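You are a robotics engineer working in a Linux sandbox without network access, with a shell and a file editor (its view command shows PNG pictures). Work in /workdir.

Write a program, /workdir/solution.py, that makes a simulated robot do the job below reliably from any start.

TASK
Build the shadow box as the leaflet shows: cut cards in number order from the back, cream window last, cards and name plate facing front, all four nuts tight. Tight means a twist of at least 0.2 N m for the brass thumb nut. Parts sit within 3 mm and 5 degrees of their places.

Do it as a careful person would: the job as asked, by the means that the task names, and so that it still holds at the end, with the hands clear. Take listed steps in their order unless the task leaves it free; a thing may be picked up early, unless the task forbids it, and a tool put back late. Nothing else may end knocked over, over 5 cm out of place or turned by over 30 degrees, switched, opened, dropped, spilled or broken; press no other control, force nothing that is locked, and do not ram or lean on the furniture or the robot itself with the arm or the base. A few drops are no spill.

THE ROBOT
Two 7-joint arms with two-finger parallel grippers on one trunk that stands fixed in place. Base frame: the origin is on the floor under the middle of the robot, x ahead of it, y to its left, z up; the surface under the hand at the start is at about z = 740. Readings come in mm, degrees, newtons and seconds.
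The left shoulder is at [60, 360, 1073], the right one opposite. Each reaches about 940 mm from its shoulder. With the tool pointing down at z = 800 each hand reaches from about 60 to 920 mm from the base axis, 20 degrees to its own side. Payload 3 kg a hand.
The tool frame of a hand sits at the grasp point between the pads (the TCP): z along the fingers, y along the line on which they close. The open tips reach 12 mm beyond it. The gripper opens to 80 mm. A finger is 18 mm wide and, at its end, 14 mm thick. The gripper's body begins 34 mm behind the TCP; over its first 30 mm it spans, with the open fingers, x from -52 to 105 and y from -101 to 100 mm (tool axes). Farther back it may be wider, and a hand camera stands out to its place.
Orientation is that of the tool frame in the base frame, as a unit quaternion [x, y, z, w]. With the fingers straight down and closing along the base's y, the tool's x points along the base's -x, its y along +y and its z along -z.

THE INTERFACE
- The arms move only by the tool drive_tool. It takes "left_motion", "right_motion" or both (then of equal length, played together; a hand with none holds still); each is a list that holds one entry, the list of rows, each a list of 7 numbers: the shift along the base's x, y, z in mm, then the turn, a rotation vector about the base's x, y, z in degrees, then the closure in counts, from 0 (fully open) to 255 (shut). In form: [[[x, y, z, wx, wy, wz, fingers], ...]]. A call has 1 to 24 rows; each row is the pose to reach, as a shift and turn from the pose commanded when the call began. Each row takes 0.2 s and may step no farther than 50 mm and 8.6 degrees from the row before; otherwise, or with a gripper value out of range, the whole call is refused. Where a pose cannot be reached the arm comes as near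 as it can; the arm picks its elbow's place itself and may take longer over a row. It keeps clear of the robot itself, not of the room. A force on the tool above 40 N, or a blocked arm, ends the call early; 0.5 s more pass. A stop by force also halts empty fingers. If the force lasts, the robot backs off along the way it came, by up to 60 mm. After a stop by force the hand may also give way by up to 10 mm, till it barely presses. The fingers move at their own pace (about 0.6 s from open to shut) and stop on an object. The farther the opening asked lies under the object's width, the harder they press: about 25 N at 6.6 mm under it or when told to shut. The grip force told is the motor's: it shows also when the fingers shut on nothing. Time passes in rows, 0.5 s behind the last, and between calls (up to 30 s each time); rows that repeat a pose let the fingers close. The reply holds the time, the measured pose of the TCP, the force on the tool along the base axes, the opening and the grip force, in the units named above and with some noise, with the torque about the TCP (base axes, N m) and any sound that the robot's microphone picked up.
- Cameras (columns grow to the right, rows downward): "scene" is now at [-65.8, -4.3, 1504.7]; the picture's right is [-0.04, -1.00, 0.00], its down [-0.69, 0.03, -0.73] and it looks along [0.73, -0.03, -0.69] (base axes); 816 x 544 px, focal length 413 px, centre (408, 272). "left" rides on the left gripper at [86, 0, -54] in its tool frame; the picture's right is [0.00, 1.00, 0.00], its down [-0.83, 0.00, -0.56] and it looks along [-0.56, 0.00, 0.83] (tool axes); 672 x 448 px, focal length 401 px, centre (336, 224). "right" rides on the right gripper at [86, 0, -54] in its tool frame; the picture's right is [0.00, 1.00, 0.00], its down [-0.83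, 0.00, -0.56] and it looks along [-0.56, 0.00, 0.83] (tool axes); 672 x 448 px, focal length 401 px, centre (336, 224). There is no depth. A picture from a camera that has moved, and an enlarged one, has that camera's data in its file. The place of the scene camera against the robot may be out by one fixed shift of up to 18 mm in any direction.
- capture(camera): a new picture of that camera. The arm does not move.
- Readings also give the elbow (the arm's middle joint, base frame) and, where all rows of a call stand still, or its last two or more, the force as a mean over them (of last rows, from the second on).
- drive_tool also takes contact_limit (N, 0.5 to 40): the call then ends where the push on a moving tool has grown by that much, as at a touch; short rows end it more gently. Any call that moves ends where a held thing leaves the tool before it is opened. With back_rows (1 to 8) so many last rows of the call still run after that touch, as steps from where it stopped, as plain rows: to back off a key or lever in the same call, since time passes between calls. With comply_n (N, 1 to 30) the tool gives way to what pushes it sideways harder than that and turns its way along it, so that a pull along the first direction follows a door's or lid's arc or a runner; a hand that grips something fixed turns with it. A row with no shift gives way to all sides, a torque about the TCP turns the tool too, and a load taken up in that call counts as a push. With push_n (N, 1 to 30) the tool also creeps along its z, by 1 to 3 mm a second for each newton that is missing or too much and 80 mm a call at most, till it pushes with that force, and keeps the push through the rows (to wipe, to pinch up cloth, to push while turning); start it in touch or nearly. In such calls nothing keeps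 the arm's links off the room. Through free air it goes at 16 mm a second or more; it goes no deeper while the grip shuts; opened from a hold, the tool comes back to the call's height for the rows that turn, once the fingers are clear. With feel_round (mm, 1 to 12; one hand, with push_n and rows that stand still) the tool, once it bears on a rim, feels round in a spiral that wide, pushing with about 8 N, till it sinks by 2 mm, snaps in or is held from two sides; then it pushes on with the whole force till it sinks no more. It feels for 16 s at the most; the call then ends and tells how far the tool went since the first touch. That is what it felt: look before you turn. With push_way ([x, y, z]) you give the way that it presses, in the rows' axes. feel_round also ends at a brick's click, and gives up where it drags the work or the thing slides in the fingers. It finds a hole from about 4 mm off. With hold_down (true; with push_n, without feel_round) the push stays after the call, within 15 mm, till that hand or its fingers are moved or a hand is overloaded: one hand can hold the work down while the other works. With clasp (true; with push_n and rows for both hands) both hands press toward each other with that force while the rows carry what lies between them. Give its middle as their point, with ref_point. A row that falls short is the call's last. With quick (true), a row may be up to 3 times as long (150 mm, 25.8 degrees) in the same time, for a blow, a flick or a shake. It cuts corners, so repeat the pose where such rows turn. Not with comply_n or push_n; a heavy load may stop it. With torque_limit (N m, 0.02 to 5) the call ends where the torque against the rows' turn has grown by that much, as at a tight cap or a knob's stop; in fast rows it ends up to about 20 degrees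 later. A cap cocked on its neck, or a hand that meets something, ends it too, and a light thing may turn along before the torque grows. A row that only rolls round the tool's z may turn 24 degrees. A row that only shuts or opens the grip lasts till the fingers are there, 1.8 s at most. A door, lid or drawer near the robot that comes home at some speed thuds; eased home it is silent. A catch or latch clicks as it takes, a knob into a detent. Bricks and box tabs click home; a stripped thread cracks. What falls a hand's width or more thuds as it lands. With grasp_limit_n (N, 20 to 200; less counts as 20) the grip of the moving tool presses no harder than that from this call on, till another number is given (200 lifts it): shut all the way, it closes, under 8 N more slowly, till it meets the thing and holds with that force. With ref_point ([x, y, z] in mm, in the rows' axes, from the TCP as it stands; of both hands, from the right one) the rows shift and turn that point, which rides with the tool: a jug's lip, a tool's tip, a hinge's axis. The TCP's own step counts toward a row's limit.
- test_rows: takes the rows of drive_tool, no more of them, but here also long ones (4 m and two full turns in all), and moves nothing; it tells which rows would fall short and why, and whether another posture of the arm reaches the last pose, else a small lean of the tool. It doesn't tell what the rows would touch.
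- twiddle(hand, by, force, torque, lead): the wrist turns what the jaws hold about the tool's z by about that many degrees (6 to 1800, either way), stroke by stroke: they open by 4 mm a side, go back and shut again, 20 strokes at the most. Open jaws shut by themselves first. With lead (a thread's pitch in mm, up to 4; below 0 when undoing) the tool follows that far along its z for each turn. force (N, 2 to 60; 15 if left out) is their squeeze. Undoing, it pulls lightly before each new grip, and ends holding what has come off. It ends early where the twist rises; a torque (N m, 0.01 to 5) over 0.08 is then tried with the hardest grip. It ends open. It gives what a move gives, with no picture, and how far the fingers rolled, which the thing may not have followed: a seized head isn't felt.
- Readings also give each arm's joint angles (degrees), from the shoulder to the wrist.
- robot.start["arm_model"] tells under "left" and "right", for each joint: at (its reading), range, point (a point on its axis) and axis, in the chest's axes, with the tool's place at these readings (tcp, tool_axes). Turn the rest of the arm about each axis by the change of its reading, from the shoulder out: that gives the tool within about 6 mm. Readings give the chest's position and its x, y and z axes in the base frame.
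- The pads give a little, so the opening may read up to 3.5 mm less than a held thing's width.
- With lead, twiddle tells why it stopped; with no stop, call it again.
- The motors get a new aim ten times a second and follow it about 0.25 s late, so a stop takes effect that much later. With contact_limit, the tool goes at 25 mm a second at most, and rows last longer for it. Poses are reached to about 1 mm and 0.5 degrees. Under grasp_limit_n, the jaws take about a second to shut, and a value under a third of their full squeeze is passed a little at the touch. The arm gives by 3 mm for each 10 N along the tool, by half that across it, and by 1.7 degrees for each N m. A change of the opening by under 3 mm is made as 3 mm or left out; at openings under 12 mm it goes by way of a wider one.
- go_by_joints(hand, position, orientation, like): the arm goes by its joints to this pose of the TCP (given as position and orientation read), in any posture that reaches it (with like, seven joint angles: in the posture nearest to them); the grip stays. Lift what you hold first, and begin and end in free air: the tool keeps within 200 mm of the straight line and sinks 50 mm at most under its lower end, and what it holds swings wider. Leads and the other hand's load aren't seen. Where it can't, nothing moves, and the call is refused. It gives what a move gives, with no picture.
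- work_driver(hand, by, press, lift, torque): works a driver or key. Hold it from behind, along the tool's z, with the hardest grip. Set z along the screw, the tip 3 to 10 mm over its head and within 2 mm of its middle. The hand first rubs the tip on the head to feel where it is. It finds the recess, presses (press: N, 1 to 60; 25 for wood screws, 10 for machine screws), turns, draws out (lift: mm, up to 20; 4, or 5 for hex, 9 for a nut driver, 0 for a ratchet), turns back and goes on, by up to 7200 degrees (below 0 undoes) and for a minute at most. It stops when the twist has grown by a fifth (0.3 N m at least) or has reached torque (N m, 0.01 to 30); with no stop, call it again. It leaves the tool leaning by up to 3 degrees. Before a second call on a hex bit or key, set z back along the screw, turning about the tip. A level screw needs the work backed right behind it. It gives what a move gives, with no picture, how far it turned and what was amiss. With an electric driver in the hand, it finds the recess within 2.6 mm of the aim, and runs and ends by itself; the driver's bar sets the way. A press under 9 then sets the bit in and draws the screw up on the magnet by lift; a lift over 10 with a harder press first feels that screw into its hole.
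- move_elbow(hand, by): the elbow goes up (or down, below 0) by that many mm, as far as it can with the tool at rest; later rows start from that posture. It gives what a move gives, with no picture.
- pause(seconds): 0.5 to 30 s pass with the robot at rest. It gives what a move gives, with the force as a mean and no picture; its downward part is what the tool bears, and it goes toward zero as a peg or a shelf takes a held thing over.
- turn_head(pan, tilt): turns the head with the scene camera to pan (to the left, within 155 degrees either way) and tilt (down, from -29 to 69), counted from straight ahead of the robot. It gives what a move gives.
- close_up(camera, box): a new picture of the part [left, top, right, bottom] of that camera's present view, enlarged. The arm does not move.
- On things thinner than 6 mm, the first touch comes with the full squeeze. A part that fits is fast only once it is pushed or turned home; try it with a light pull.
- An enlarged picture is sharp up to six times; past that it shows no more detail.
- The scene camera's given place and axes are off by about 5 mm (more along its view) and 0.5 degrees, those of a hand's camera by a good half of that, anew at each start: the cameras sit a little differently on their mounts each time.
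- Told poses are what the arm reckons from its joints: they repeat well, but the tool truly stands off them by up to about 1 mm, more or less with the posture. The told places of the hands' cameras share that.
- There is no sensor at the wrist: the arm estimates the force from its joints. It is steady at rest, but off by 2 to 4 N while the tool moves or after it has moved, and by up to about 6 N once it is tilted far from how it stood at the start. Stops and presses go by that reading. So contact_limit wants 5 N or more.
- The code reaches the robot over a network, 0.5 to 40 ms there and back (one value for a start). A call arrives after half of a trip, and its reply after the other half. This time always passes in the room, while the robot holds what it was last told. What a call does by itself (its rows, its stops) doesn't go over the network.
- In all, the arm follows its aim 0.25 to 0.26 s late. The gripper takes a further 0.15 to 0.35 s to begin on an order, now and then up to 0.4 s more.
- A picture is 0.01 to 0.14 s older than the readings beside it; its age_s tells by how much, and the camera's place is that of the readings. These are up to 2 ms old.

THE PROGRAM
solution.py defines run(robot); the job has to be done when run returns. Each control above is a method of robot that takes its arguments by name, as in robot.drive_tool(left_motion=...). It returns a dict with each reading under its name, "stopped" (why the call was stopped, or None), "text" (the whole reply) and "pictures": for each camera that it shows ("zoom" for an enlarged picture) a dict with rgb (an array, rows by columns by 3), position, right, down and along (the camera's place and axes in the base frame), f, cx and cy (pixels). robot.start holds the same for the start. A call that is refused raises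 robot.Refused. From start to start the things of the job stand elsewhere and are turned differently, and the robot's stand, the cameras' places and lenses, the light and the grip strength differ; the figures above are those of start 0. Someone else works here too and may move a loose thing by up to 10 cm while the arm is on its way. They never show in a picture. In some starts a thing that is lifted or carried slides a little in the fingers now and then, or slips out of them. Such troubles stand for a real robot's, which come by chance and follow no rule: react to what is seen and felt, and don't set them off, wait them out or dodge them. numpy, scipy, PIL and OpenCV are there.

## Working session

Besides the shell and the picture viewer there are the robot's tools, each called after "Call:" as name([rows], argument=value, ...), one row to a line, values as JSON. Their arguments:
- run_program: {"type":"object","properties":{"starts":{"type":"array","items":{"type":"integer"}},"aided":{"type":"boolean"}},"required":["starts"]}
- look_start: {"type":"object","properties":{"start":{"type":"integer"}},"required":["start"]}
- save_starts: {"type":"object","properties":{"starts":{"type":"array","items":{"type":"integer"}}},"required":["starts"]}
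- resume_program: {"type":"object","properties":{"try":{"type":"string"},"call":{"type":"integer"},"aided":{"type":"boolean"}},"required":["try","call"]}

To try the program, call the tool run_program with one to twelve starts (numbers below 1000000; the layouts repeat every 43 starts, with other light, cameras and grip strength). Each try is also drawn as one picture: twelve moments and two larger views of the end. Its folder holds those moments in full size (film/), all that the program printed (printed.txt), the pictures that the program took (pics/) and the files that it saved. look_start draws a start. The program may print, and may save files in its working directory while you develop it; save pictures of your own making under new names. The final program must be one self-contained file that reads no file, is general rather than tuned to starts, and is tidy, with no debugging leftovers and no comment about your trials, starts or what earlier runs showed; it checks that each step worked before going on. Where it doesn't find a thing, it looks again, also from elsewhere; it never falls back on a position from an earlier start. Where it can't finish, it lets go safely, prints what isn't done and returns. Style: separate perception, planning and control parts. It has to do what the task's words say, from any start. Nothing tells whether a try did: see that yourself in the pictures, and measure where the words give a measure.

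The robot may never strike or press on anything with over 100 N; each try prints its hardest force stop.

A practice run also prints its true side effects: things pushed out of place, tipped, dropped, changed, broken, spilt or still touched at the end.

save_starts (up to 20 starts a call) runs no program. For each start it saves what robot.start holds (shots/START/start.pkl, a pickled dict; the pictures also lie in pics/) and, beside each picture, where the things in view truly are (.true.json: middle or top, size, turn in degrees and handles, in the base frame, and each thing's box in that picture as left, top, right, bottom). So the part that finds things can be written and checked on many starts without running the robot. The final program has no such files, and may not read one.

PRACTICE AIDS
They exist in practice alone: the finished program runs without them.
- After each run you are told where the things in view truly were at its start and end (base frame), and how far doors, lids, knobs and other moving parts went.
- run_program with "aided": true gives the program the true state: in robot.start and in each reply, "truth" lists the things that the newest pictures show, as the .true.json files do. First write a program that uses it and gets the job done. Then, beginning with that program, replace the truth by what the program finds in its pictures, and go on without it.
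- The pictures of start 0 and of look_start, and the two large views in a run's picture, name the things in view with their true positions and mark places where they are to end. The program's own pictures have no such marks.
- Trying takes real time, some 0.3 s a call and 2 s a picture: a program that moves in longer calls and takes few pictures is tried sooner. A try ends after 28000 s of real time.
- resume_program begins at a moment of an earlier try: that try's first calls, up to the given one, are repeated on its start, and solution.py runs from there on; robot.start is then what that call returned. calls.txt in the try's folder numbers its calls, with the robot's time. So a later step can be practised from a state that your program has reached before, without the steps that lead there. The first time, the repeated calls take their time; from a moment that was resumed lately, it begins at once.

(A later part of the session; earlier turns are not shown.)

```bash
cd /workdir; cat src/60_planning* src/70_control*
```

```text
# ======================================================================================
# Planning: grasps, reach and the way of the base
# ======================================================================================

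DOWN = twist(pitch=180)
WRIST_BACK, WRIST_OFFSET, ARM_LENGTH = 207.0, 88.0, 710.0
CLEAR_Z = TABLE_Z + ROD_TOP + 22.0
HAND_CLEAR_Z = CLEAR_Z + 25.0
LOOK_HEIGHT = 45.0
FINGER_THICKNESS = 14.0
THREAD_PITCH = 1.0
THREAD_LENGTH = 6.0

# Twists on a nut, in N m.
SEATED_TWIST, AIMED_TWIST = 0.13, 0.27
TWIST_PER_SQUEEZE, TWIST_PER_STROKE = 0.007, 0.008


def tool(x=0.0, y=0.0, z=0.0, yaw=0.0, lean=0.0):
    """Fingers down; at yaw 0 the camera faces the robot, and `lean` tips the wrist that way."""
    return twist(x, y, z, yaw=yaw) @ twist(pitch=-lean) @ DOWN


def stretch(hand, pose):
    """The distance from shoulder to wrist that a pose needs."""
    way = apply(pose, (0, 0, -WRIST_BACK)) - hand.shoulder
    along = way @ pose[:3, 2]
    return math.hypot(along, norm(way - along * pose[:3, 2]) - WRIST_OFFSET)


def reachable(hand, *poses):
    return all(stretch(hand, pose) <= ARM_LENGTH for pose in poses)


def clearance(pose, opening, points):
    """How far the nearest of the points is from the gripper in this pose."""
    local = apply(inv(pose), points)
    return min(np.maximum(low - local, local - high).max(axis=1).min()
               for _, (low, high) in gripper_shape(opening).blocks)


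@dataclass
class Step:
    """How one part gets from where it is kept to its seat on the base."""

    part: Thing
    seat: np.ndarray
    grasps: list        # (hand, the hand's pose on the part), the best first
    opening: float      # of the fingers round the part
    width: float        # of the part between the pads
    entry: float        # height over the seat at which the part engages
    leads: list         # the points of the part that engage
    play: tuple         # how far the part may be off in the fingers
    retreat: tuple = (-40.0, 0.0)
    variants: tuple = (np.eye(4),)      # changes of the grasps, to try on a part that lies loose
    standoff = 0.0      # how far in front of its seat the part comes down
    low_elbow = False
    stiff = False       # may be pressed and wiggled into its seat
    threaded = False
    seating_force = 10.0
    slack = 2.0         # how far short of its way's end a part may stop
    tolerance = 1.6     # height over the seat that still counts as home
    look_back = 0.0     # how far in front of the part the hand's camera looks at it

    def __post_init__(self):
        self.hand = self.grasps[0][0]

    def gate(self, pose):
        """Where the part passes on its way out of storage: above everything, nearer the robot."""
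        holder, seat, _ = self.part.store
        strayed = gap(pose, holder.pose @ seat)[0] > 50
        return raised(upright(pose) @ twist(*(0, 0) if strayed else self.retreat), CLEAR_Z)

    def stance(self, pose):
        """How the fingers take the part: with its tilt if it lies loose, and otherwise upright."""
        return pose if self.part.holder is TABLE else upright(pose)

    def pick_poses(self, pose, grasp):
        level = self.stance(pose)
        return [level @ grasp, level @ twist(-self.look_back, 0, LOOK_HEIGHT) @ grasp,
                self.gate(pose) @ grasp]

    def place_poses(self, base, grasp):
        seat = base @ self.seat
        return [seat @ grasp, raised(shifted(seat, z=self.entry + 10), CLEAR_Z) @ grasp]

    def room(self, bench, pose):
        """The gripper's clearance on its way down to a pose; 2 mm count as plenty."""
        points = bench.outline(*bench.others(self.part))
        points = points[points[:, 2] > self.part.pose[2, 3] + 1]
        return min(2, *[clearance(shifted(pose, z=z), self.opening, points) for z in (0, 50, 100)])

    def choose_grasp(self, bench):
        """The best grasp that reaches both the part and its seat, or None."""
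        grasps = self.grasps
        if self.part.holder is TABLE:
            grasps = [(hand, change @ grasp) for change in self.variants for hand, grasp in grasps]
            rooms = np.array([self.room(bench, self.centred(grasp)) for _, grasp in grasps])
            grasps = [grasps[i] for i in np.argsort(-rooms, kind="stable") if rooms[i] > -3]
        for hand, grasp in grasps:
            if reachable(hand, *self.pick_poses(self.part.pose, grasp),
                         *self.place_poses(bench.base.pose, grasp)):
                return hand, grasp
        return None

    def deliverable(self, bench):
        """Whether the part is in the fingers and its seat within their reach."""
        return self.part.holder is self.hand and reachable(
            self.hand, *self.place_poses(bench.base.pose, inv(self.part.relative)))

    def target(self, bench):
        """The pose that the part is to end in."""
        return bench.base.pose @ self.seat

    def holds(self, opening):
        return max(self.width - 4, self.width / 2.5) < opening < self.width + 2

    def neighbours(self, bench):
        """The parts that the fingers have to get past."""
        return []

    def centred(self, grasp):
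        """The grasp on the part as it leans, but with the hand turned for its stance."""
        pose, pads = self.stance(self.part.pose) @ grasp, (0, 0, 6)
        return shifted(pose, *apply(self.part.pose @ grasp, pads) - apply(pose, pads))

    def approach(self, bench, grasp):
        """The pose in which the open fingers come down on the part."""
        return self.centred(grasp)

    def nudge(self, bench, grasp, room):
        return None

    def in_place(self):
        """Whether the part stands straight, with the points that engage where they belong."""
        miss = apply(self.part.relative, self.leads) - apply(self.seat, self.leads)
        return (norm(miss[:, :2], axis=1).max() < 2.5 and miss[:, 2].max() < self.tolerance
                and gap(self.part.relative, self.seat)[1] < 4)

    def way_in(self, target):
        """The part's poses from just over its seat's mouth until it is engaged, and then home."""
        return [shifted(target, z=self.entry + 3), shifted(target, z=self.entry - 5), target]


class RodStep(Step):
    """A part that slides down the rods."""

    stiff = True


class NameStep(Step):
    """The hand leans back from the box, which the wrist allows only with the elbow low."""

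    stiff = True
    standoff = 30.0
    low_elbow = True
    tolerance = 2.4


class NutStep(Step):
    threaded = True
    seating_force = 5.0
    slack = 3.5

    def choose_grasp(self, bench):
        """A nut is round, so it counts as turned the way that leaves the gripper most room."""
        nut, (_, grasp) = self.part, self.grasps[0]
        poses = [twist(*nut.pose[:3, 3], yaw=yaw) for yaw in sorted(range(-75, 91, 15), key=abs)]
        best = max(poses, key=lambda pose: self.room(bench, pose @ grasp))
        nut.put(nut.holder, inv(nut.holder.pose) @ best, nut.play)
        return super().choose_grasp(bench)

    def way_in(self, target):
        heights = self.entry + 3, self.entry + 1, THREAD_LENGTH - 2
        return [shifted(target, z=height) for height in heights]


class CardStep(Step):
    tolerance = 2.0
    look_back = 28.0

    def stance(self, pose):
        """A card that leans is stood upright by the fingers."""
        return upright(pose)

    def choose_grasp(self, bench):
        return super().choose_grasp(bench) if tilt(self.part.pose) < 40 else None

    def target(self, bench):
        """Midway between the sides, which have some play on their rods."""
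        pose = super().target(bench)
        grooves = [apply(inv(pose) @ side.pose, (0, -9, SIDE_HEIGHT)) for side in bench.sides]
        return pose @ twist(y=np.mean(grooves, axis=0)[1])

    def neighbours(self, bench):
        return [card for card in bench.cards if card is not self.part
                and card.holder is self.part.holder and gap(card.pose, self.part.pose)[0] < 30]

    def tops_beside(self, bench, pose):
        """Where other cards' tops cross the fingers' closing line, measured from this card."""
        points = apply(inv(pose), bench.outline(self.part, *self.neighbours(bench)))
        points = points[len(self.part.shape.points):]
        return points[(np.abs(points[:, 0]) < 12) & (points[:, 2] < 12), 1]

    def approach(self, bench, grasp):
        """Midway between this card's tab and the tops in line with it."""
        pose = self.centred(grasp)
        tops = self.tops_beside(bench, pose)
        play, outside = (self.opening - self.width) / 2, self.opening / 2 + FINGER_THICKNESS
        low = max([-play, *tops[tops < 0] + outside])
        high = min([play, *tops[tops > 0] - outside])
        return pose @ twist(y=(low + high) / 2)

    def nudge(self, bench, grasp, room):
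        """A fingertip's stroke that tips the nearest card away, if it leaves less than `room`."""
        pose = self.centred(grasp)
        nearest = min(self.tops_beside(bench, pose), key=abs, default=np.inf)
        if abs(nearest) - self.width / 2 - FINGER_THICKNESS >= room:
            return None
        away = math.copysign(1, nearest)
        start = pose @ twist(y=nearest - away * (self.opening + FINGER_THICKNESS) / 2, z=-9)
        return start, twist(y=9 * away)

    def way_in(self, target):
        """One corner goes in first and is set deep into its groove, which frees the other."""
        corner = twist(y=CARD_EDGE)
        stages = [(-4, -2, 2.5), (3, -2, 2.5), (3, 1, 2.5), (11, 1, 2.5), (15, 0, 0),
                  (self.entry, 0, 0)]
        return [target @ corner @ twist(0, shift, self.entry - depth, roll=-roll) @ inv(corner)
                for depth, shift, roll in stages]


def plan_steps(bench, left, right):
    """The leaflet's steps, in its order."""
    steps = []
    shifts = [twist(x, 0, z) for z in (0, 6) for x in sorted(range(-45, 46, 15), key=abs)]
    turns = [twist(yaw=yaw) for yaw in sorted(range(-60, 151, 30), key=abs)]
    for side, seat, hands in zip(bench.sides, BOX_SIDES, ((left, right), (right, left))):
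        grasps = [(hand, tool(0, SIDE_MIDDLE, SIDE_HEIGHT - 8, heading(seat), lean))
                  for lean in (0, 6) for hand in hands]
        steps.append(RodStep(side, seat, grasps, 44, 24, ROD_TOP - BASE_TOP,
                             [(62, 0, 0), (-62, 0, 0)], (3, 0.5, 3, 0.4, 2, 0.4),
                             (-50 * seat[0, 0], 0), shifts))
    for card, seat, (_, tab, _) in zip(bench.cards, BOX_CARDS, CARDS):
        grasps = [(left, tool(0, tab or 0, CARD_SHOULDER + 14, -90))]
        steps.append(CardStep(card, seat, grasps, 12.5, CARD_THICKNESS, SIDE_HEIGHT,
                              [(0, CARD_EDGE, 0), (0, -CARD_EDGE, 0)], (0.6, 4, 4, 2.5, 0.5, 0.5),
                              (0, 40)))
    grasps = [(right, tool(-7.5, 0, NAME_HEIGHT + 3, 0, 24))]
    steps.append(NameStep(bench.name_plate, BOX_NAME, grasps, 80, 70, BASE_TOP - BOX_NAME[2, 3],
                          [(0, 35, 0), (0, -35, 0)], (1, 0.5, 1, 0.5, 0.8, 0.8)))
    grasps = [(right, tool(0, 0, KNOB_TOP - 4, 0, lean)) for lean in (0, 6, 12, 18)]
    steps.append(RodStep(bench.top_plate, BOX_PLATE, grasps, 40, 22, ROD_TOP - BOX_PLATE[2, 3],
                         [(x, y, 0) for x, y in RODS], (1.5, 0.5, 1.5, 0.4, 1.5, 1),
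                         variants=turns))
    for nut, seat in zip(bench.nuts, BOX_NUTS):
        grasps = [(right, tool(0, 0, NUT_HEIGHT + 2.5, 90))]
        steps.append(NutStep(nut, seat, grasps, 38, 25, ROD_TOP - seat[2, 3], [(0, 0, 0)],
                             (0.5, 2, 1.5, 2, 0.3, 0.01), (0, 0)))
    return steps


def cinch_strokes(squeeze):
    """How many cinching strokes lift a nut from what a grip of that force gives to tight."""
    return max(3, math.ceil((AIMED_TWIST - TWIST_PER_SQUEEZE * squeeze) / TWIST_PER_STROKE))


def towing_distance(rack, steps):
    """How far the rack has to come forward for every card in it to be within reach."""
    for distance in range(0, 150, 5):
        shift = rack.pose @ twist(-distance) @ inv(rack.pose)
        if all(reachable(hand, *step.pick_poses(shift @ step.part.pose, grasp))
               for step in steps if step.part.holder is rack and step.part.name in CARD_NAMES
               for hand, grasp in step.grasps):
            break
    return distance


# The open fingers in the rack's empty pocket, to pull it, and before its front, to push it.
RACK_PULL = tool(-18.5, -117.3, 28.7, 90, 25)
RACK_PUSH = tool(-149.0, -22.0, 27.0, 0, 24)
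RACK_PLAY = 6.0


def gap_mouth(bench):
    """The middle between the front corners of the rack and of the tray, which face each other."""
    corners = np.array([apply(bench.rack.pose, (-133, -137, 0)),
                        apply(bench.tray.pose, (-180, 109, 0))])
    return corners[:, 0].min(), corners[:, 1].mean()


def work_place(bench, steps):
    """Where the base is built up: facing the robot, in the gap, as far out as the hands reach."""
    front, middle = gap_mouth(bench)
    towing = towing_distance(bench.rack, steps)
    x = min(front - (towing + 85 if towing else 45), 560)
    while x > 440 and not all(
            any(reachable(hand, *step.place_poses(twist(x + 8, middle, TABLE_Z), grasp))
                for hand, grasp in step.grasps) for step in steps):
        x -= 10
    return twist(x, middle, TABLE_Z)


def base_route(bench, goal):
    """Poses that take the base out of the gap, turn it where there is room, and end at `goal`."""
    pose, stops = bench.base.pose, []
    yaw = heading(pose)
    if abs(yaw) > 25:
        front, middle = gap_mouth(bench)
        turning_place = twist(min(front - 100, goal[0, 3]), middle, TABLE_Z)
        if gap(upright(pose), turning_place)[0] > 25:
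            yaw = 90 * round(yaw / 90)
            stops.append(turning_place @ twist(yaw=yaw))
        stops += [turning_place @ twist(yaw=yaw * share) for share in (0.5, 0)]
    route = []
    for stop in stops + [goal]:
        distance, angle = gap(pose, stop)
        route += between(pose, stop, count=max(1, math.ceil(distance / 14), math.ceil(angle / 4)))
        pose = stop
    return route


def rod_grasps(left, right, route, loaded):
    """The two hands' poses on the base that carry it farthest, and how many poses that is."""
    best = {}, 0
    height = ROD_TOP + 2 if loaded else ROD_TOP - 10
    for rods in itertools.permutations(np.array(RODS), 2):
        yaw = math.degrees(math.atan2(*(rods[0] - rods[1])[::-1]))
        grasps = {left: tool(*rods[0], height, yaw - 180, 15),
                  right: tool(*rods[1], height, yaw, 15)}
        count = len(list(itertools.takewhile(
            lambda pose: (pose @ grasps[left] - pose @ grasps[right])[1, 3] > 110
            and all(reachable(hand, pose @ grasp) for hand, grasp in grasps.items()), route)))
        if count > best[1]:
            best = grasps, count
    return best


# ======================================================================================
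# Control: moving the arms and the fingers
# ======================================================================================

ROW_LIMIT = 24
FAST, SLOW = 42.0, 15.0
ROLL_STEP = 23.0
LOW_ELBOW, HIGH_ELBOW = 40.0, 280.0
REST_POSTURE = [-10.0, -31.0, -14.0, 160.0, -9.0, 51.0, -17.0]
FULL_OPENING = 80.0
SHUT = 255


class Setback(Exception):
    """Something went wrong that a new attempt may mend."""


class Hand(Body):
    """An arm's newest readings, and the pose (`aim`) and closure it was last told."""

    def __init__(self, name, start):
        super().__init__(Shape(), np.eye(4))
        self.name = name
        self.outward = 1.0 if name == "left" else -1.0
        self.shoulder = start["chest position"] + np.dot(start["arm_model"][name]["point"][0],
                                                         start["chest axes"])
        self.roll_range = start["arm_model"][name]["range"][-1]
        self.closure = 0
        self.read(start)
        self.aim = self.pose

    def read(self, reply):
        if f"{self.name}_position" not in reply:
            return
        self.pose = twist(*reply[f"{self.name}_position"])
        self.pose[:3, :3] = Rotation.from_quat(reply[f"{self.name}_orientation"]).as_matrix()
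        self.opening = reply[f"{self.name}_gripper_width"]
        self.squeeze = reply[f"{self.name}_gripper_force"]
        self.force = np.array(reply[f"{self.name}_ft_force"])
        self.elbow = np.array(reply[f"{self.name}_elbow"])
        self.joints = np.array(reply[f"{self.name}_joint angles"])
        self.roll = self.joints[-1]

    def blocks(self):
        """Boxes round the gripper and the forearm."""
        shape = gripper_shape(self.opening)
        way = apply(self.pose, (0, 0, -WRIST_BACK)) - self.elbow
        forearm = twist(*self.elbow)
        forearm[:3, :3] = Rotation.align_vectors([way], [(1, 0, 0)])[0].as_matrix()
        shape.include(Shape().solid((0, norm(way)), (-75, 75), (-75, 75)), inv(self.pose) @ forearm)
        return [(self.pose @ frame, bounds) for frame, bounds in shape.blocks]


class Arms:
    def __init__(self, robot):
        self.robot = robot
        self.hands = self.left, self.right = [Hand(name, robot.start) for name in ("left", "right")]

    def call(self, control, **arguments):
        try:
            reply = getattr(self.robot, control)(**arguments)
        except self.robot.Refused as refusal:
            raise Setback(f"{control} was refused: {refusal}") from refusal
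        for hand in self.hands:
            hand.read(reply)
        return reply

    def follow(self, paths, lag=5.0, **options):
        """Drives hands along equally long lists of poses; gives why it stopped, or None.

        A hand may end `lag` mm off its aim.
        """
        for first in range(0, max(map(len, paths.values())), ROW_LIMIT):
            motions = {}
            for hand, path in paths.items():
                rows = [[*map(float, pose[:3, 3] - hand.aim[:3, 3]),
                         *map(float, untwist(pose @ inv(hand.aim))[3:]), hand.closure]
                        for pose in path[first:first + ROW_LIMIT]]
                motions[f"{hand.name}_motion"] = [rows]
            stopped = self.call("drive_tool", **motions, **options)["stopped"]
            for hand, path in paths.items():
                hand.aim = path[:first + ROW_LIMIT][-1]
                distance, angle = gap(hand.aim, hand.pose)
                if distance > lag or angle > lag / 2:
                    stopped = stopped or f"the {hand.name} hand fell short"
            if stopped:
                for hand in paths:
                    hand.aim = hand.pose
                return stopped
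        return None

    def move(self, hand, *poses, step=FAST):
        """A move through free air, by way of the given poses."""
        path, start = [], hand.aim
        for pose in poses:
            if max(gap(start, pose)) > 0.01:
                path += between(start, pose, step) + [pose]
            start = pose
        stopped = self.follow({hand: path or [start]})
        if stopped:
            raise Setback(stopped)

    def move_both(self, poses, step=FAST, **options):
        count = max(len(between(hand.aim, pose, step)) for hand, pose in poses.items())
        stopped = self.follow({hand: between(hand.aim, pose, count=count) + [pose]
                               for hand, pose in poses.items()}, **options)
        if stopped:
            raise Setback(stopped)

    def travel(self, hand, height, *poses):
        """Up to `height`, across to above the first pose, and on through the poses."""
        self.move(hand, raised(hand.aim, height), raised(poses[0], height), *poses)
        hand.aim = between(hand.aim, hand.pose, count=2)[0]

    def feel(self, hand, poses, force):
        """A slow move down that ends at a lasting touch; gives the height that is left."""
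        path = [pose for a, b in zip([hand.aim] + poses, poses) for pose in between(a, b, 5.0)]
        free, height = hand.force[2], np.inf
        while path and self.follow({hand: path}, contact_limit=force):
            if hand.force[2] - free > 0.6 * force or hand.pose[2, 3] > height - 1:
                break
            height = hand.pose[2, 3]
            path = [pose for pose in path if pose[2, 3] < height - 0.5]
        return hand.pose[2, 3] - poses[-1][2, 3]

    def feel_round(self, hand):
        """Presses down lightly in a small spiral, so that a part that has caught slips on."""
        still = [[[0, 0, 0, 0, 0, 0, hand.closure]] * 2]
        self.call("drive_tool", **{f"{hand.name}_motion": still}, push_n=10, push_way=[0, 0, -1],
                  feel_round=2)
        hand.aim = hand.pose

    def set_elbow(self, hand, height):
        """Swings the elbow toward that height over the wrist."""
        rise = apply(hand.pose, (0, 0, -WRIST_BACK))[2] + height - hand.elbow[2]
        if abs(rise) > 20:
            self.call("move_elbow", hand=hand.name, by=float(rise))
            hand.aim = hand.pose

    def unwind(self, hand):
        """Brings a parked arm whose joints have drifted back to its posture of rest."""
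        if np.abs(hand.joints - REST_POSTURE).max() < 35:
            return
        try:
            self.call("go_by_joints", hand=hand.name, position=hand.aim[:3, 3].tolist(),
                      orientation=Rotation.from_matrix(hand.aim[:3, :3]).as_quat().tolist(),
                      like=REST_POSTURE)
        except Setback:
            self.set_elbow(hand, HIGH_ELBOW)
        hand.aim = hand.pose

    def roll(self, hand, angle, closures=None):
        """Turns the hand clockwise about its own axis, with the closures in turn, row by row."""
        count = max(1, math.ceil(abs(angle) / ROLL_STEP))
        closures = itertools.cycle(closures or [hand.closure])
        rows = [[0, 0, 0, *map(float, hand.aim[:3, 2] * angle * (i + 1) / count), next(closures)]
                for i in range(count)]
        stopped = self.call("drive_tool", **{f"{hand.name}_motion": [rows]})["stopped"]
        hand.aim = hand.pose if stopped else hand.aim @ twist(yaw=angle)

    def cinch(self, hand, opening):
        """A long stroke in which the turning fingers keep shutting on a nut.

        At each touch they press harder than in a steady grip, and so turn it a little further.
        """
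        self.roll(hand, hand.roll_range[0] + 25 - hand.roll)
        self.set_opening(hand, opening)
        self.roll(hand, 12 * ROLL_STEP, [SHUT, hand.closure])
        self.grip({hand: opening})

    def twiddle(self, hand, angle, opening):
        """Runs a nut down and leaves the fingers open; gives the turn made and why it stopped."""
        reply = self.call("twiddle", hand=hand.name, by=min(angle, 1800), lead=THREAD_PITCH,
                          torque=SEATED_TWIST)
        hand.aim = hand.pose
        self.set_opening(hand, opening)
        return abs(reply["fingers rolled"]), reply["stopped"]

    def set_opening(self, hand, opening):
        """The fingers go to this opening during the next move."""
        hand.closure = int(round(SHUT * (1 - opening / FULL_OPENING)))

    def grip(self, openings):
        """Opens or shuts the fingers, and waits until they are at rest."""
        for hand, opening in openings.items():
            self.set_opening(hand, opening)
        before = None
        for _ in range(4):
            self.follow({hand: [hand.aim] for hand in openings})
            now = np.array([hand.opening for hand in openings])
            if before is not None and np.abs(now - before).max() < 0.5:
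                return
            before = now
```

```bash
cd /workdir; cat src/80_job*
```

```text
# ======================================================================================
# The job
# ======================================================================================

HEAD_AIMS = [(-8, 43), (-20, 40), (5, 46)]
ATTEMPTS = 6


class Builder:
    def __init__(self, robot):
        self.arms = Arms(robot)
        self.head_aims = itertools.cycle(HEAD_AIMS)
        self.start_afresh()
        self.to_do = [step.part.name for step in self.steps] + ["clearing up and the last check"]

    def start_afresh(self):
        self.cameras = Cameras(self.arms)
        self.bench = Bench()
        self.steps = plan_steps(self.bench, *self.arms.hands)
        self.rack_place = self.work_place = None
        self.towed = False

    # ---- The whole job -------------------------------------------------------------

    def build(self):
        self.persist(self.survey)
        self.persist(self.bring_base)
        for step in self.steps:
            self.persist(self.install, step)
            self.to_do.pop(0)
        self.persist(self.return_rack)
        self.persist(self.inspect)

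    def persist(self, action, *arguments):
        for attempt in range(1, ATTEMPTS + 1):
            try:
                return action(*arguments)
            except Setback as setback:
                if attempt == ATTEMPTS:
                    raise
                print(f"Trying again: {setback}.")
                self.back_off()

    def back_off(self):
        """Lifts the hands straight up; fingers that hold nothing open first."""
        arms = self.arms
        self.bench.predict()
        for hand in arms.hands:
            step = next((step for step in self.steps if step.part.holder is hand), None)
            if step and step.holds(hand.opening):
                height = hand.aim[2, 3] + CLEAR_Z - step.part.pose[2, 3]
            else:
                if step:
                    step.part.lose(step.part.pose)
                height = HAND_CLEAR_Z
                if hand.closure == SHUT:
                    arms.grip({hand: min(hand.opening + 10, FULL_OPENING)})
            arms.follow({hand: between(hand.aim, raised(hand.aim, height), SLOW)})

    def park(self, *hands):
        for hand in hands:
            home = tool(380, 500 * hand.outward, 1000)
            if gap(hand.aim, home)[0] > 5:
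                self.arms.travel(hand, HAND_CLEAR_Z, home)
                self.arms.unwind(hand)

    def make_way_for(self, hand):
        self.park(*[other for other in self.arms.hands if other is not hand])

    # ---- Looking -------------------------------------------------------------------

    def look_round(self, hand, spot, yaws):
        """Pictures of a spot on the table from above, from several sides."""
        views = []
        self.arms.set_opening(hand, FULL_OPENING)
        for yaw in yaws:
            pose = twist(*spot[:2], 1000, yaw=-yaw * hand.outward) @ tool(-60)
            while not reachable(hand, pose) and pose[0, 3] > 300:
                pose = shifted(pose, x=-20)
            self.arms.move(hand, pose)
            views.append(self.cameras.capture(hand))
        self.park(hand)
        return views

    def survey(self):
        """Finds the kit and lines the three cameras up with the arms."""
        self.start_afresh()
        arms, bench, cameras = self.arms, self.bench, self.cameras
        arms.grip({hand: FULL_OPENING for hand in arms.hands})
        self.park(*arms.hands)
        head_views = bench.discover(cameras, cameras.overview(*next(self.head_aims)))
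        if head_views is None:
            raise Setback("the kit is not all in the head camera's view")
        hand_views, pads = [], []
        for hand, spot in ((arms.left, apply(bench.rack.pose, (-60, -90, 0))),
                           (arms.right, apply(bench.tray.pose, (-100, 60, 0)))):
            hand_views += self.look_round(hand, (min(spot[0], 660), spot[1]), (-70, 0, 80, 160))
            pads += cameras.sight_pads(hand, hand_views[-4:])
        if bench.calibrate(head_views, hand_views, pads) < SEEN:
            raise Setback("the cameras do not agree on where the kit is")
        views = head_views + hand_views
        for part, share in zip(bench.parts, bench.measure(bench.parts, views)):
            if share < WELL_SEEN:
                share = bench.search_loose(part, views, part.pose[:3, 3], share)
            if share < SEEN:
                raise Setback(f"the {part.name} is not to be seen")
        self.rack_place, self.work_place = bench.rack.pose, work_place(bench, self.steps)

    def find(self, fixture, views=()):
        """Brings a fixture's pose up to date, and searches for it if it has been moved."""
        bench = self.bench

        def seen_near(reach, turn):
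            points = bench.outline(fixture, *bench.load(fixture))
            view = self.cameras.zoom(points, 0.5 * reach + 5)
            return bench.track(fixture, [view], reach, turn) >= SEEN

        if views and bench.track(fixture, views) >= SEEN or seen_near(9, 3):
            return
        self.park(*[hand for hand in self.arms.hands if not bench.load(hand)])
        if not (seen_near(9, 3) or seen_near(120, 40)):
            raise Setback(f"the {fixture.name} is not to be seen")
        raise Setback(f"the {fixture.name} had to be searched for")

    def sight(self, step, hand, things, margin=12.0):
        """Measures a part and the things round it, from the hand and from the head."""
        bench = self.bench
        bench.predict()
        views = [self.cameras.zoom(bench.outline(step.part), margin), self.cameras.capture(hand)]
        self.find(next(thing for thing in things if thing in bench.fixtures), views)
        return bench.measure([step.part] + things, views)[0] >= SEEN

    def references(self):
        return [self.bench.base] + [side for side in self.bench.sides
                                    if side.holder is self.bench.base]

    def search(self, step):
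        """Looks for a lost part where it was last, where it was kept and at its seat."""
        bench, part = self.bench, step.part
        self.park(*self.arms.hands)
        last, (holder, seat, _) = part.pose, part.store
        tried = []
        for pose in (last, holder.pose @ seat, step.target(bench)):
            spot = np.r_[pose[:2, 3], TABLE_Z + 50]
            if all(norm(spot - other) > 80 for other in tried):
                tried.append(spot)
                views = [self.cameras.zoom([spot], 80)]
                views += self.look_round(step.hand, spot, (-50, 20, 90))
                part.lost = bench.search(part, views, spot, step.seat, step.entry) < WELL_SEEN
                if not part.lost:
                    return
        part.lose(last)
        raise Setback(f"the {part.name} is nowhere that the fingers could take it from")

    # ---- Moving the base and the rack ----------------------------------------------

    def bring_base(self):
        """Drags the base by two of its rods to where both hands reach all of it."""
        arms, bench = self.arms, self.bench
        for _ in range(6):
            self.find(bench.base)
            distance, angle = gap(bench.base.pose, self.work_place)
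            if distance < 10 and angle < 3:
                return
            route = [bench.base.pose] + base_route(bench, self.work_place)
            grasps, count = rod_grasps(*arms.hands, route, bool(bench.load(bench.base)))
            if count < 2:
                raise Setback("the base's rods are out of reach")
            self.drag_base(grasps, route[:count])
        raise Setback("the base does not get to the work place")

    def base_astray(self):
        """Whether the base has been moved off the work place while its rods can still be held."""
        base = self.bench.base
        distance, angle = gap(base.pose, self.work_place)
        return (distance > 35 or angle > 12) and self.bench.top_plate.holder is not base

    def drag_base(self, grasps, route):
        arms, base = self.arms, self.bench.base
        for hand in grasps:
            arms.set_opening(hand, 40)
        arms.move_both({hand: shifted(base.pose @ grasp, z=70) for hand, grasp in grasps.items()})
        self.find(base, [self.cameras.capture(hand) for hand in grasps])
        if gap(base.pose, route[0])[0] > 4:
            return
        arms.move_both({hand: base.pose @ grasp for hand, grasp in grasps.items()}, SLOW)
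        arms.grip({hand: 0 for hand in grasps})
        if all(2 < hand.opening < 8 for hand in grasps):
            arms.follow({hand: [pose @ grasp for pose in route] for hand, grasp in grasps.items()})
            self.bench.place(base, arms.left.pose @ inv(grasps[arms.left]))
        arms.grip({hand: 40 for hand in grasps})
        arms.move_both({hand: shifted(hand.aim, z=100) for hand in grasps})

    def shove_rack(self, hands, grasp, goal, slack):
        """Sets the open fingers against the rack and slides it to `goal`."""
        arms, bench, rack = self.arms, self.bench, self.bench.rack
        start, end = rack.pose, goal @ twist(slack) @ grasp
        hands = [hand for hand in hands if reachable(hand, shifted(start @ grasp, z=140), end)]
        if not hands:
            raise Setback("the rack is out of reach")
        hand = hands[0]
        self.make_way_for(hand)
        arms.set_opening(hand, FULL_OPENING)
        arms.travel(hand, HAND_CLEAR_Z, shifted(start @ grasp, z=140))
        self.find(rack, [self.cameras.capture(hand)])
        if gap(rack.pose, start)[0] > 4:
            raise Setback("the rack has moved")
        arms.move(hand, shifted(rack.pose @ grasp, z=25), step=SLOW)
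        if arms.feel(hand, [rack.pose @ grasp], 10) > 3:
            raise Setback("the fingers met something at the rack")
        arms.follow({hand: between(hand.aim, end, 3.0)}, lag=9.0)
        bench.place(rack, on_table(hand.pose @ inv(grasp) @ twist(-slack)))
        arms.move(hand, rack.pose @ twist(0.5 * slack) @ grasp)
        arms.move(hand, shifted(hand.aim, z=140), step=SLOW)
        self.park(hand)
        self.find(rack)

    def tow_rack(self):
        """Pulls the rack forward by its empty pocket, until all its cards are within reach."""
        arms, rack = self.arms, self.bench.rack
        distance = towing_distance(rack, self.steps)
        if distance:
            goal = twist(*apply(rack.pose, (-distance - 18, 0, 0)), yaw=2)
            self.shove_rack((arms.right, arms.left), RACK_PULL, goal, -RACK_PLAY)

    def return_rack(self):
        rack = self.bench.rack
        self.find(rack)
        if self.towed and gap(rack.pose, self.rack_place)[0] > 15:
            self.shove_rack(self.arms.hands, RACK_PUSH, self.rack_place, RACK_PLAY)
            if gap(rack.pose, self.rack_place)[0] > 25:
                raise Setback("the rack is not back in its place")

    # ---- One part ------------------------------------------------------------------

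    def install(self, step):
        """Takes a part into its seat, from wherever earlier attempts have left it."""
        part = step.part
        if self.base_astray() and not step.deliverable(self.bench):
            self.put_back(step)
            self.park(*self.arms.hands)
            self.bring_base()
        if part.lost:
            self.search(step)
        on_base = part.holder is self.bench.base
        if on_base and step.threaded:
            self.reach_for(step)
        elif on_base and step.in_place():
            return
        else:
            if part.holder is not step.hand:
                self.lift(step, self.reach_for(step))
            self.aim(step)
            self.insert(step)
        if step.threaded:
            self.screw_down(step)
        self.let_go(step)
        if step.low_elbow:
            self.arms.move(step.hand, raised(step.hand.aim, HAND_CLEAR_Z), step=SLOW)
            self.arms.set_elbow(step.hand, HIGH_ELBOW)

    def reach_for(self, step):
        """Brings the open fingers round a part, by feel all the way if it lies loose.

        Gives the grasp.
        """
        arms, bench, part = self.arms, self.bench, step.part
        if step.choose_grasp(bench) is None and part in bench.cards and part.holder is bench.rack:
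            self.towed = True
            self.tow_rack()
        choice = step.choose_grasp(bench)
        if choice is None:
            raise Setback(f"the fingers cannot get at the {part.name}")
        step.hand, grasp = hand, _ = choice
        self.make_way_for(hand)
        arms.set_opening(hand, step.opening)
        _, look, gate = step.pick_poses(part.pose, grasp)
        above = shifted(gate, z=HAND_CLEAR_Z - gate[2, 3])
        fixture, loose = part.holder, part.holder is TABLE
        if loose:
            fixture = min(bench.fixtures, key=lambda near: gap(near.pose, part.pose)[0])
            arms.travel(hand, HAND_CLEAR_Z, above)
            if arms.feel(hand, [look], 8) > 2:
                raise Setback(f"the hand met something over the {part.name}")
        else:
            arms.travel(hand, HAND_CLEAR_Z, above, look)
        if not self.sight(step, hand, [fixture] + step.neighbours(bench)):
            part.lost = True
            raise Setback(f"the {part.name} is not in its place")
        if self.make_room(step, grasp, 2.5):
            raise Setback(f"another card leaned against the {part.name}")
        approach = step.approach(bench, grasp)
        if not loose:
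            arms.move(hand, shifted(approach, z=22), step=SLOW)
        if arms.feel(hand, [approach], 8) > 2:
            self.make_room(step, grasp, 8.0)
            raise Setback(f"the fingers met something at the {part.name}")
        return grasp

    def make_room(self, step, grasp, room):
        """Tips a card that leans into the fingers' way aside; tells whether there was one."""
        arms, hand = self.arms, step.hand
        stroke = step.nudge(self.bench, grasp, room)
        if stroke:
            start, shift = stroke
            arms.move(hand, raised(hand.aim, start[2, 3] + 10), shifted(start, z=10), step=SLOW)
            arms.feel(hand, [start], 5)
            arms.follow({hand: between(hand.aim, hand.aim @ shift, 3.0)}, push_n=5)
            hand.aim = hand.pose
        return bool(stroke)

    def lift(self, step, grasp):
        arms, part, hand = self.arms, step.part, step.hand
        level, _, gate = step.pick_poses(part.pose, grasp)
        pinch = step.centred(grasp)
        if part.holder is TABLE:
            pinch = level
            arms.move(hand, pinch, step=5)
        arms.set_opening(hand, 0)
        arms.move(hand, pinch)
        arms.grip({hand: 0})
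        if not step.holds(hand.opening):
            part.lost = True
            arms.grip({hand: step.opening})
            raise Setback(f"the fingers missed the {part.name}")
        if part.holder is self.bench.base:
            gate = shifted(level, z=step.entry + 24)
        part.put(hand, inv(grasp), step.play)
        arms.move(hand, level, shifted(level, z=3), shifted(level, z=24), step=8)
        arms.move(hand, gate)

    def aim(self, step):
        """Holds the part over its seat, and measures both in the same pictures."""
        arms, bench, part, hand = self.arms, self.bench, step.part, step.hand
        hover = shifted(step.target(bench), z=step.entry + 10)
        way_in = raised(hover @ twist(-step.standoff), CLEAR_Z)
        poses = [pose @ inv(part.relative) for pose in (way_in, hover)]
        if step.low_elbow:
            arms.travel(hand, 0, poses.pop(0))
            arms.set_elbow(hand, LOW_ELBOW)
            arms.move(hand, poses[0], step=SLOW)
        arms.travel(hand, 0, *poses)
        if not step.holds(hand.opening):
            raise Setback(f"the {part.name} has left the fingers")
        bench.predict()
        leads = apply(step.target(bench), step.leads)
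        points = np.vstack([bench.outline(part), leads + (0, 0, step.entry - 15)])
        views = [self.cameras.zoom(points), self.cameras.capture(hand)]
        self.find(bench.base, views)
        if bench.measure([part] + self.references(), views)[0] < SEEN:
            raise Setback(f"the {part.name} is not to be seen in the fingers")

    def insert(self, step):
        """Lowers the part into its seat; a nut, onto the start of its thread."""
        arms, part, hand = self.arms, step.part, step.hand
        target = step.target(self.bench)
        path = step.way_in(target)
        arms.move(hand, path[0] @ inv(part.relative), step=SLOW)
        part.predict()
        miss = (apply(path[0], step.leads) - apply(part.pose, step.leads)).mean(axis=0)
        path = [shifted(pose, *np.round(miss[:2])) @ inv(part.relative) for pose in path]
        left = arms.feel(hand, path[:-1], 7)
        if left < 2 or step.stiff:
            left = arms.feel(hand, path[-1:], step.seating_force)
        for _ in range(3):
            if left < 1.5 or not step.stiff:
                break
            arms.feel_round(hand)
            left = arms.feel(hand, [shifted(hand.aim, z=path[-1][2, 3] - hand.aim[2, 3])], 10)
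        if not step.holds(hand.opening):
            raise Setback(f"the {part.name} has left the fingers")
        if hand.pose[2, 3] - path[-1][2, 3] > step.slack:
            raise Setback(f"the {part.name} does not go in")

    def screw_down(self, step):
        """Runs the nut between the fingers down its rod until it bites, and tightens it."""
        arms, part, hand, base = self.arms, step.part, step.hand, self.bench.base
        arms.grip({hand: 0})
        if not step.holds(hand.opening):
            raise Setback(f"the fingers missed the {part.name}")
        part.predict()
        part.put(base, inv(base.pose) @ part.pose, JUST_PLACED)
        strokes, roll, start = cinch_strokes(hand.squeeze), hand.roll, hand.pose
        lowest = (step.target(self.bench) @ step.grasps[0][1])[2, 3]
        turn = 360 * (part.relative[2, 3] - step.seat[2, 3]) / THREAD_PITCH
        seated = False
        for _ in range(8):
            rolled, stopped = arms.twiddle(hand, max(turn, 0) + 400, step.opening)
            turn -= rolled
            level = lowest + max(turn, 0) / 360 * THREAD_PITCH
            arms.move(hand, shifted(hand.aim, z=level - hand.aim[2, 3]))
            seated = stopped and turn < 360
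            if seated or turn < -1000:
                break
        for _ in range(strokes if seated else 0):
            arms.cinch(hand, step.opening)
        arms.roll(hand, roll - hand.roll)
        self.follow_base((hand.pose - start)[:2, 3])
        if not seated:
            raise Setback(f"the {part.name} does not get tight")

    def follow_base(self, shift):
        """Keeps track of the box, which shifts with the hand and turns while a nut is tightened."""
        bench, base = self.bench, self.bench.base
        bench.place(base, shifted(base.pose, *shift))
        bench.track(base, [self.cameras.zoom(bench.outline(base, *bench.load(base)))], 12, 5)

    def let_go(self, step):
        """Opens the fingers, rises and checks that the part sits in its place."""
        arms, bench, part, hand = self.arms, self.bench, step.part, step.hand
        arms.grip({hand: step.opening})
        part.put(bench.base, step.seat, JUST_PLACED)
        arms.move(hand, shifted(hand.aim, z=LOOK_HEIGHT), step=SLOW)
        others = [thing for thing in self.references() if thing is not part]
        if not self.sight(step, hand, others, margin=4):
            part.lost = True
            raise Setback(f"the {part.name} is not in its seat")
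        if not step.in_place():
            raise Setback(f"the {part.name} is not home")
        part.put(bench.base, part.relative, SEATED)

    def put_back(self, step):
        """Sets a part down where it was kept, if it is in the fingers."""
        arms, part, hand = self.arms, step.part, step.hand
        if part.holder is not hand:
            return
        holder, seat, _ = part.store
        place = upright(holder.pose @ seat)
        poses = [pose @ inv(part.relative)
                 for pose in (step.gate(place), shifted(place, z=24), place)]
        arms.travel(hand, 0, *poses[:2])
        arms.feel(hand, poses[2:], 6)
        arms.grip({hand: step.opening})
        part.put(*part.store)
        arms.move(hand, shifted(hand.aim, z=LOOK_HEIGHT), step=SLOW)

    # ---- The end -------------------------------------------------------------------

    def inspect(self):
        """Takes the hands away and checks the parts that show in the finished box."""
        bench = self.bench
        self.park(*self.arms.hands)
        self.find(bench.base)
        outer = bench.sides + [bench.name_plate, bench.top_plate] + bench.nuts
        view = self.cameras.zoom(bench.outline(bench.base, *outer))
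        bench.measure([bench.base] + outer, [view])
        for step in self.steps:
            if step.part in outer and not step.in_place():
                raise Setback(f"the {step.part.name} is not in its place")

    def give_up(self):
        """Sets what is held down where it was kept, and takes the hands away."""
        self.back_off()
        for step in self.steps:
            self.put_back(step)
        self.park(*self.arms.hands)


def run(robot):
    builder = Builder(robot)
    try:
        builder.build()
        print("The shadow box is built.")
    except Exception as reason:
        print(f"Stopped: {reason}. Not done: {', '.join(builder.to_do)}.")
        try:
            builder.give_up()
        except Setback as setback:
            print(f"The hands could not be taken away: {setback}.")
```

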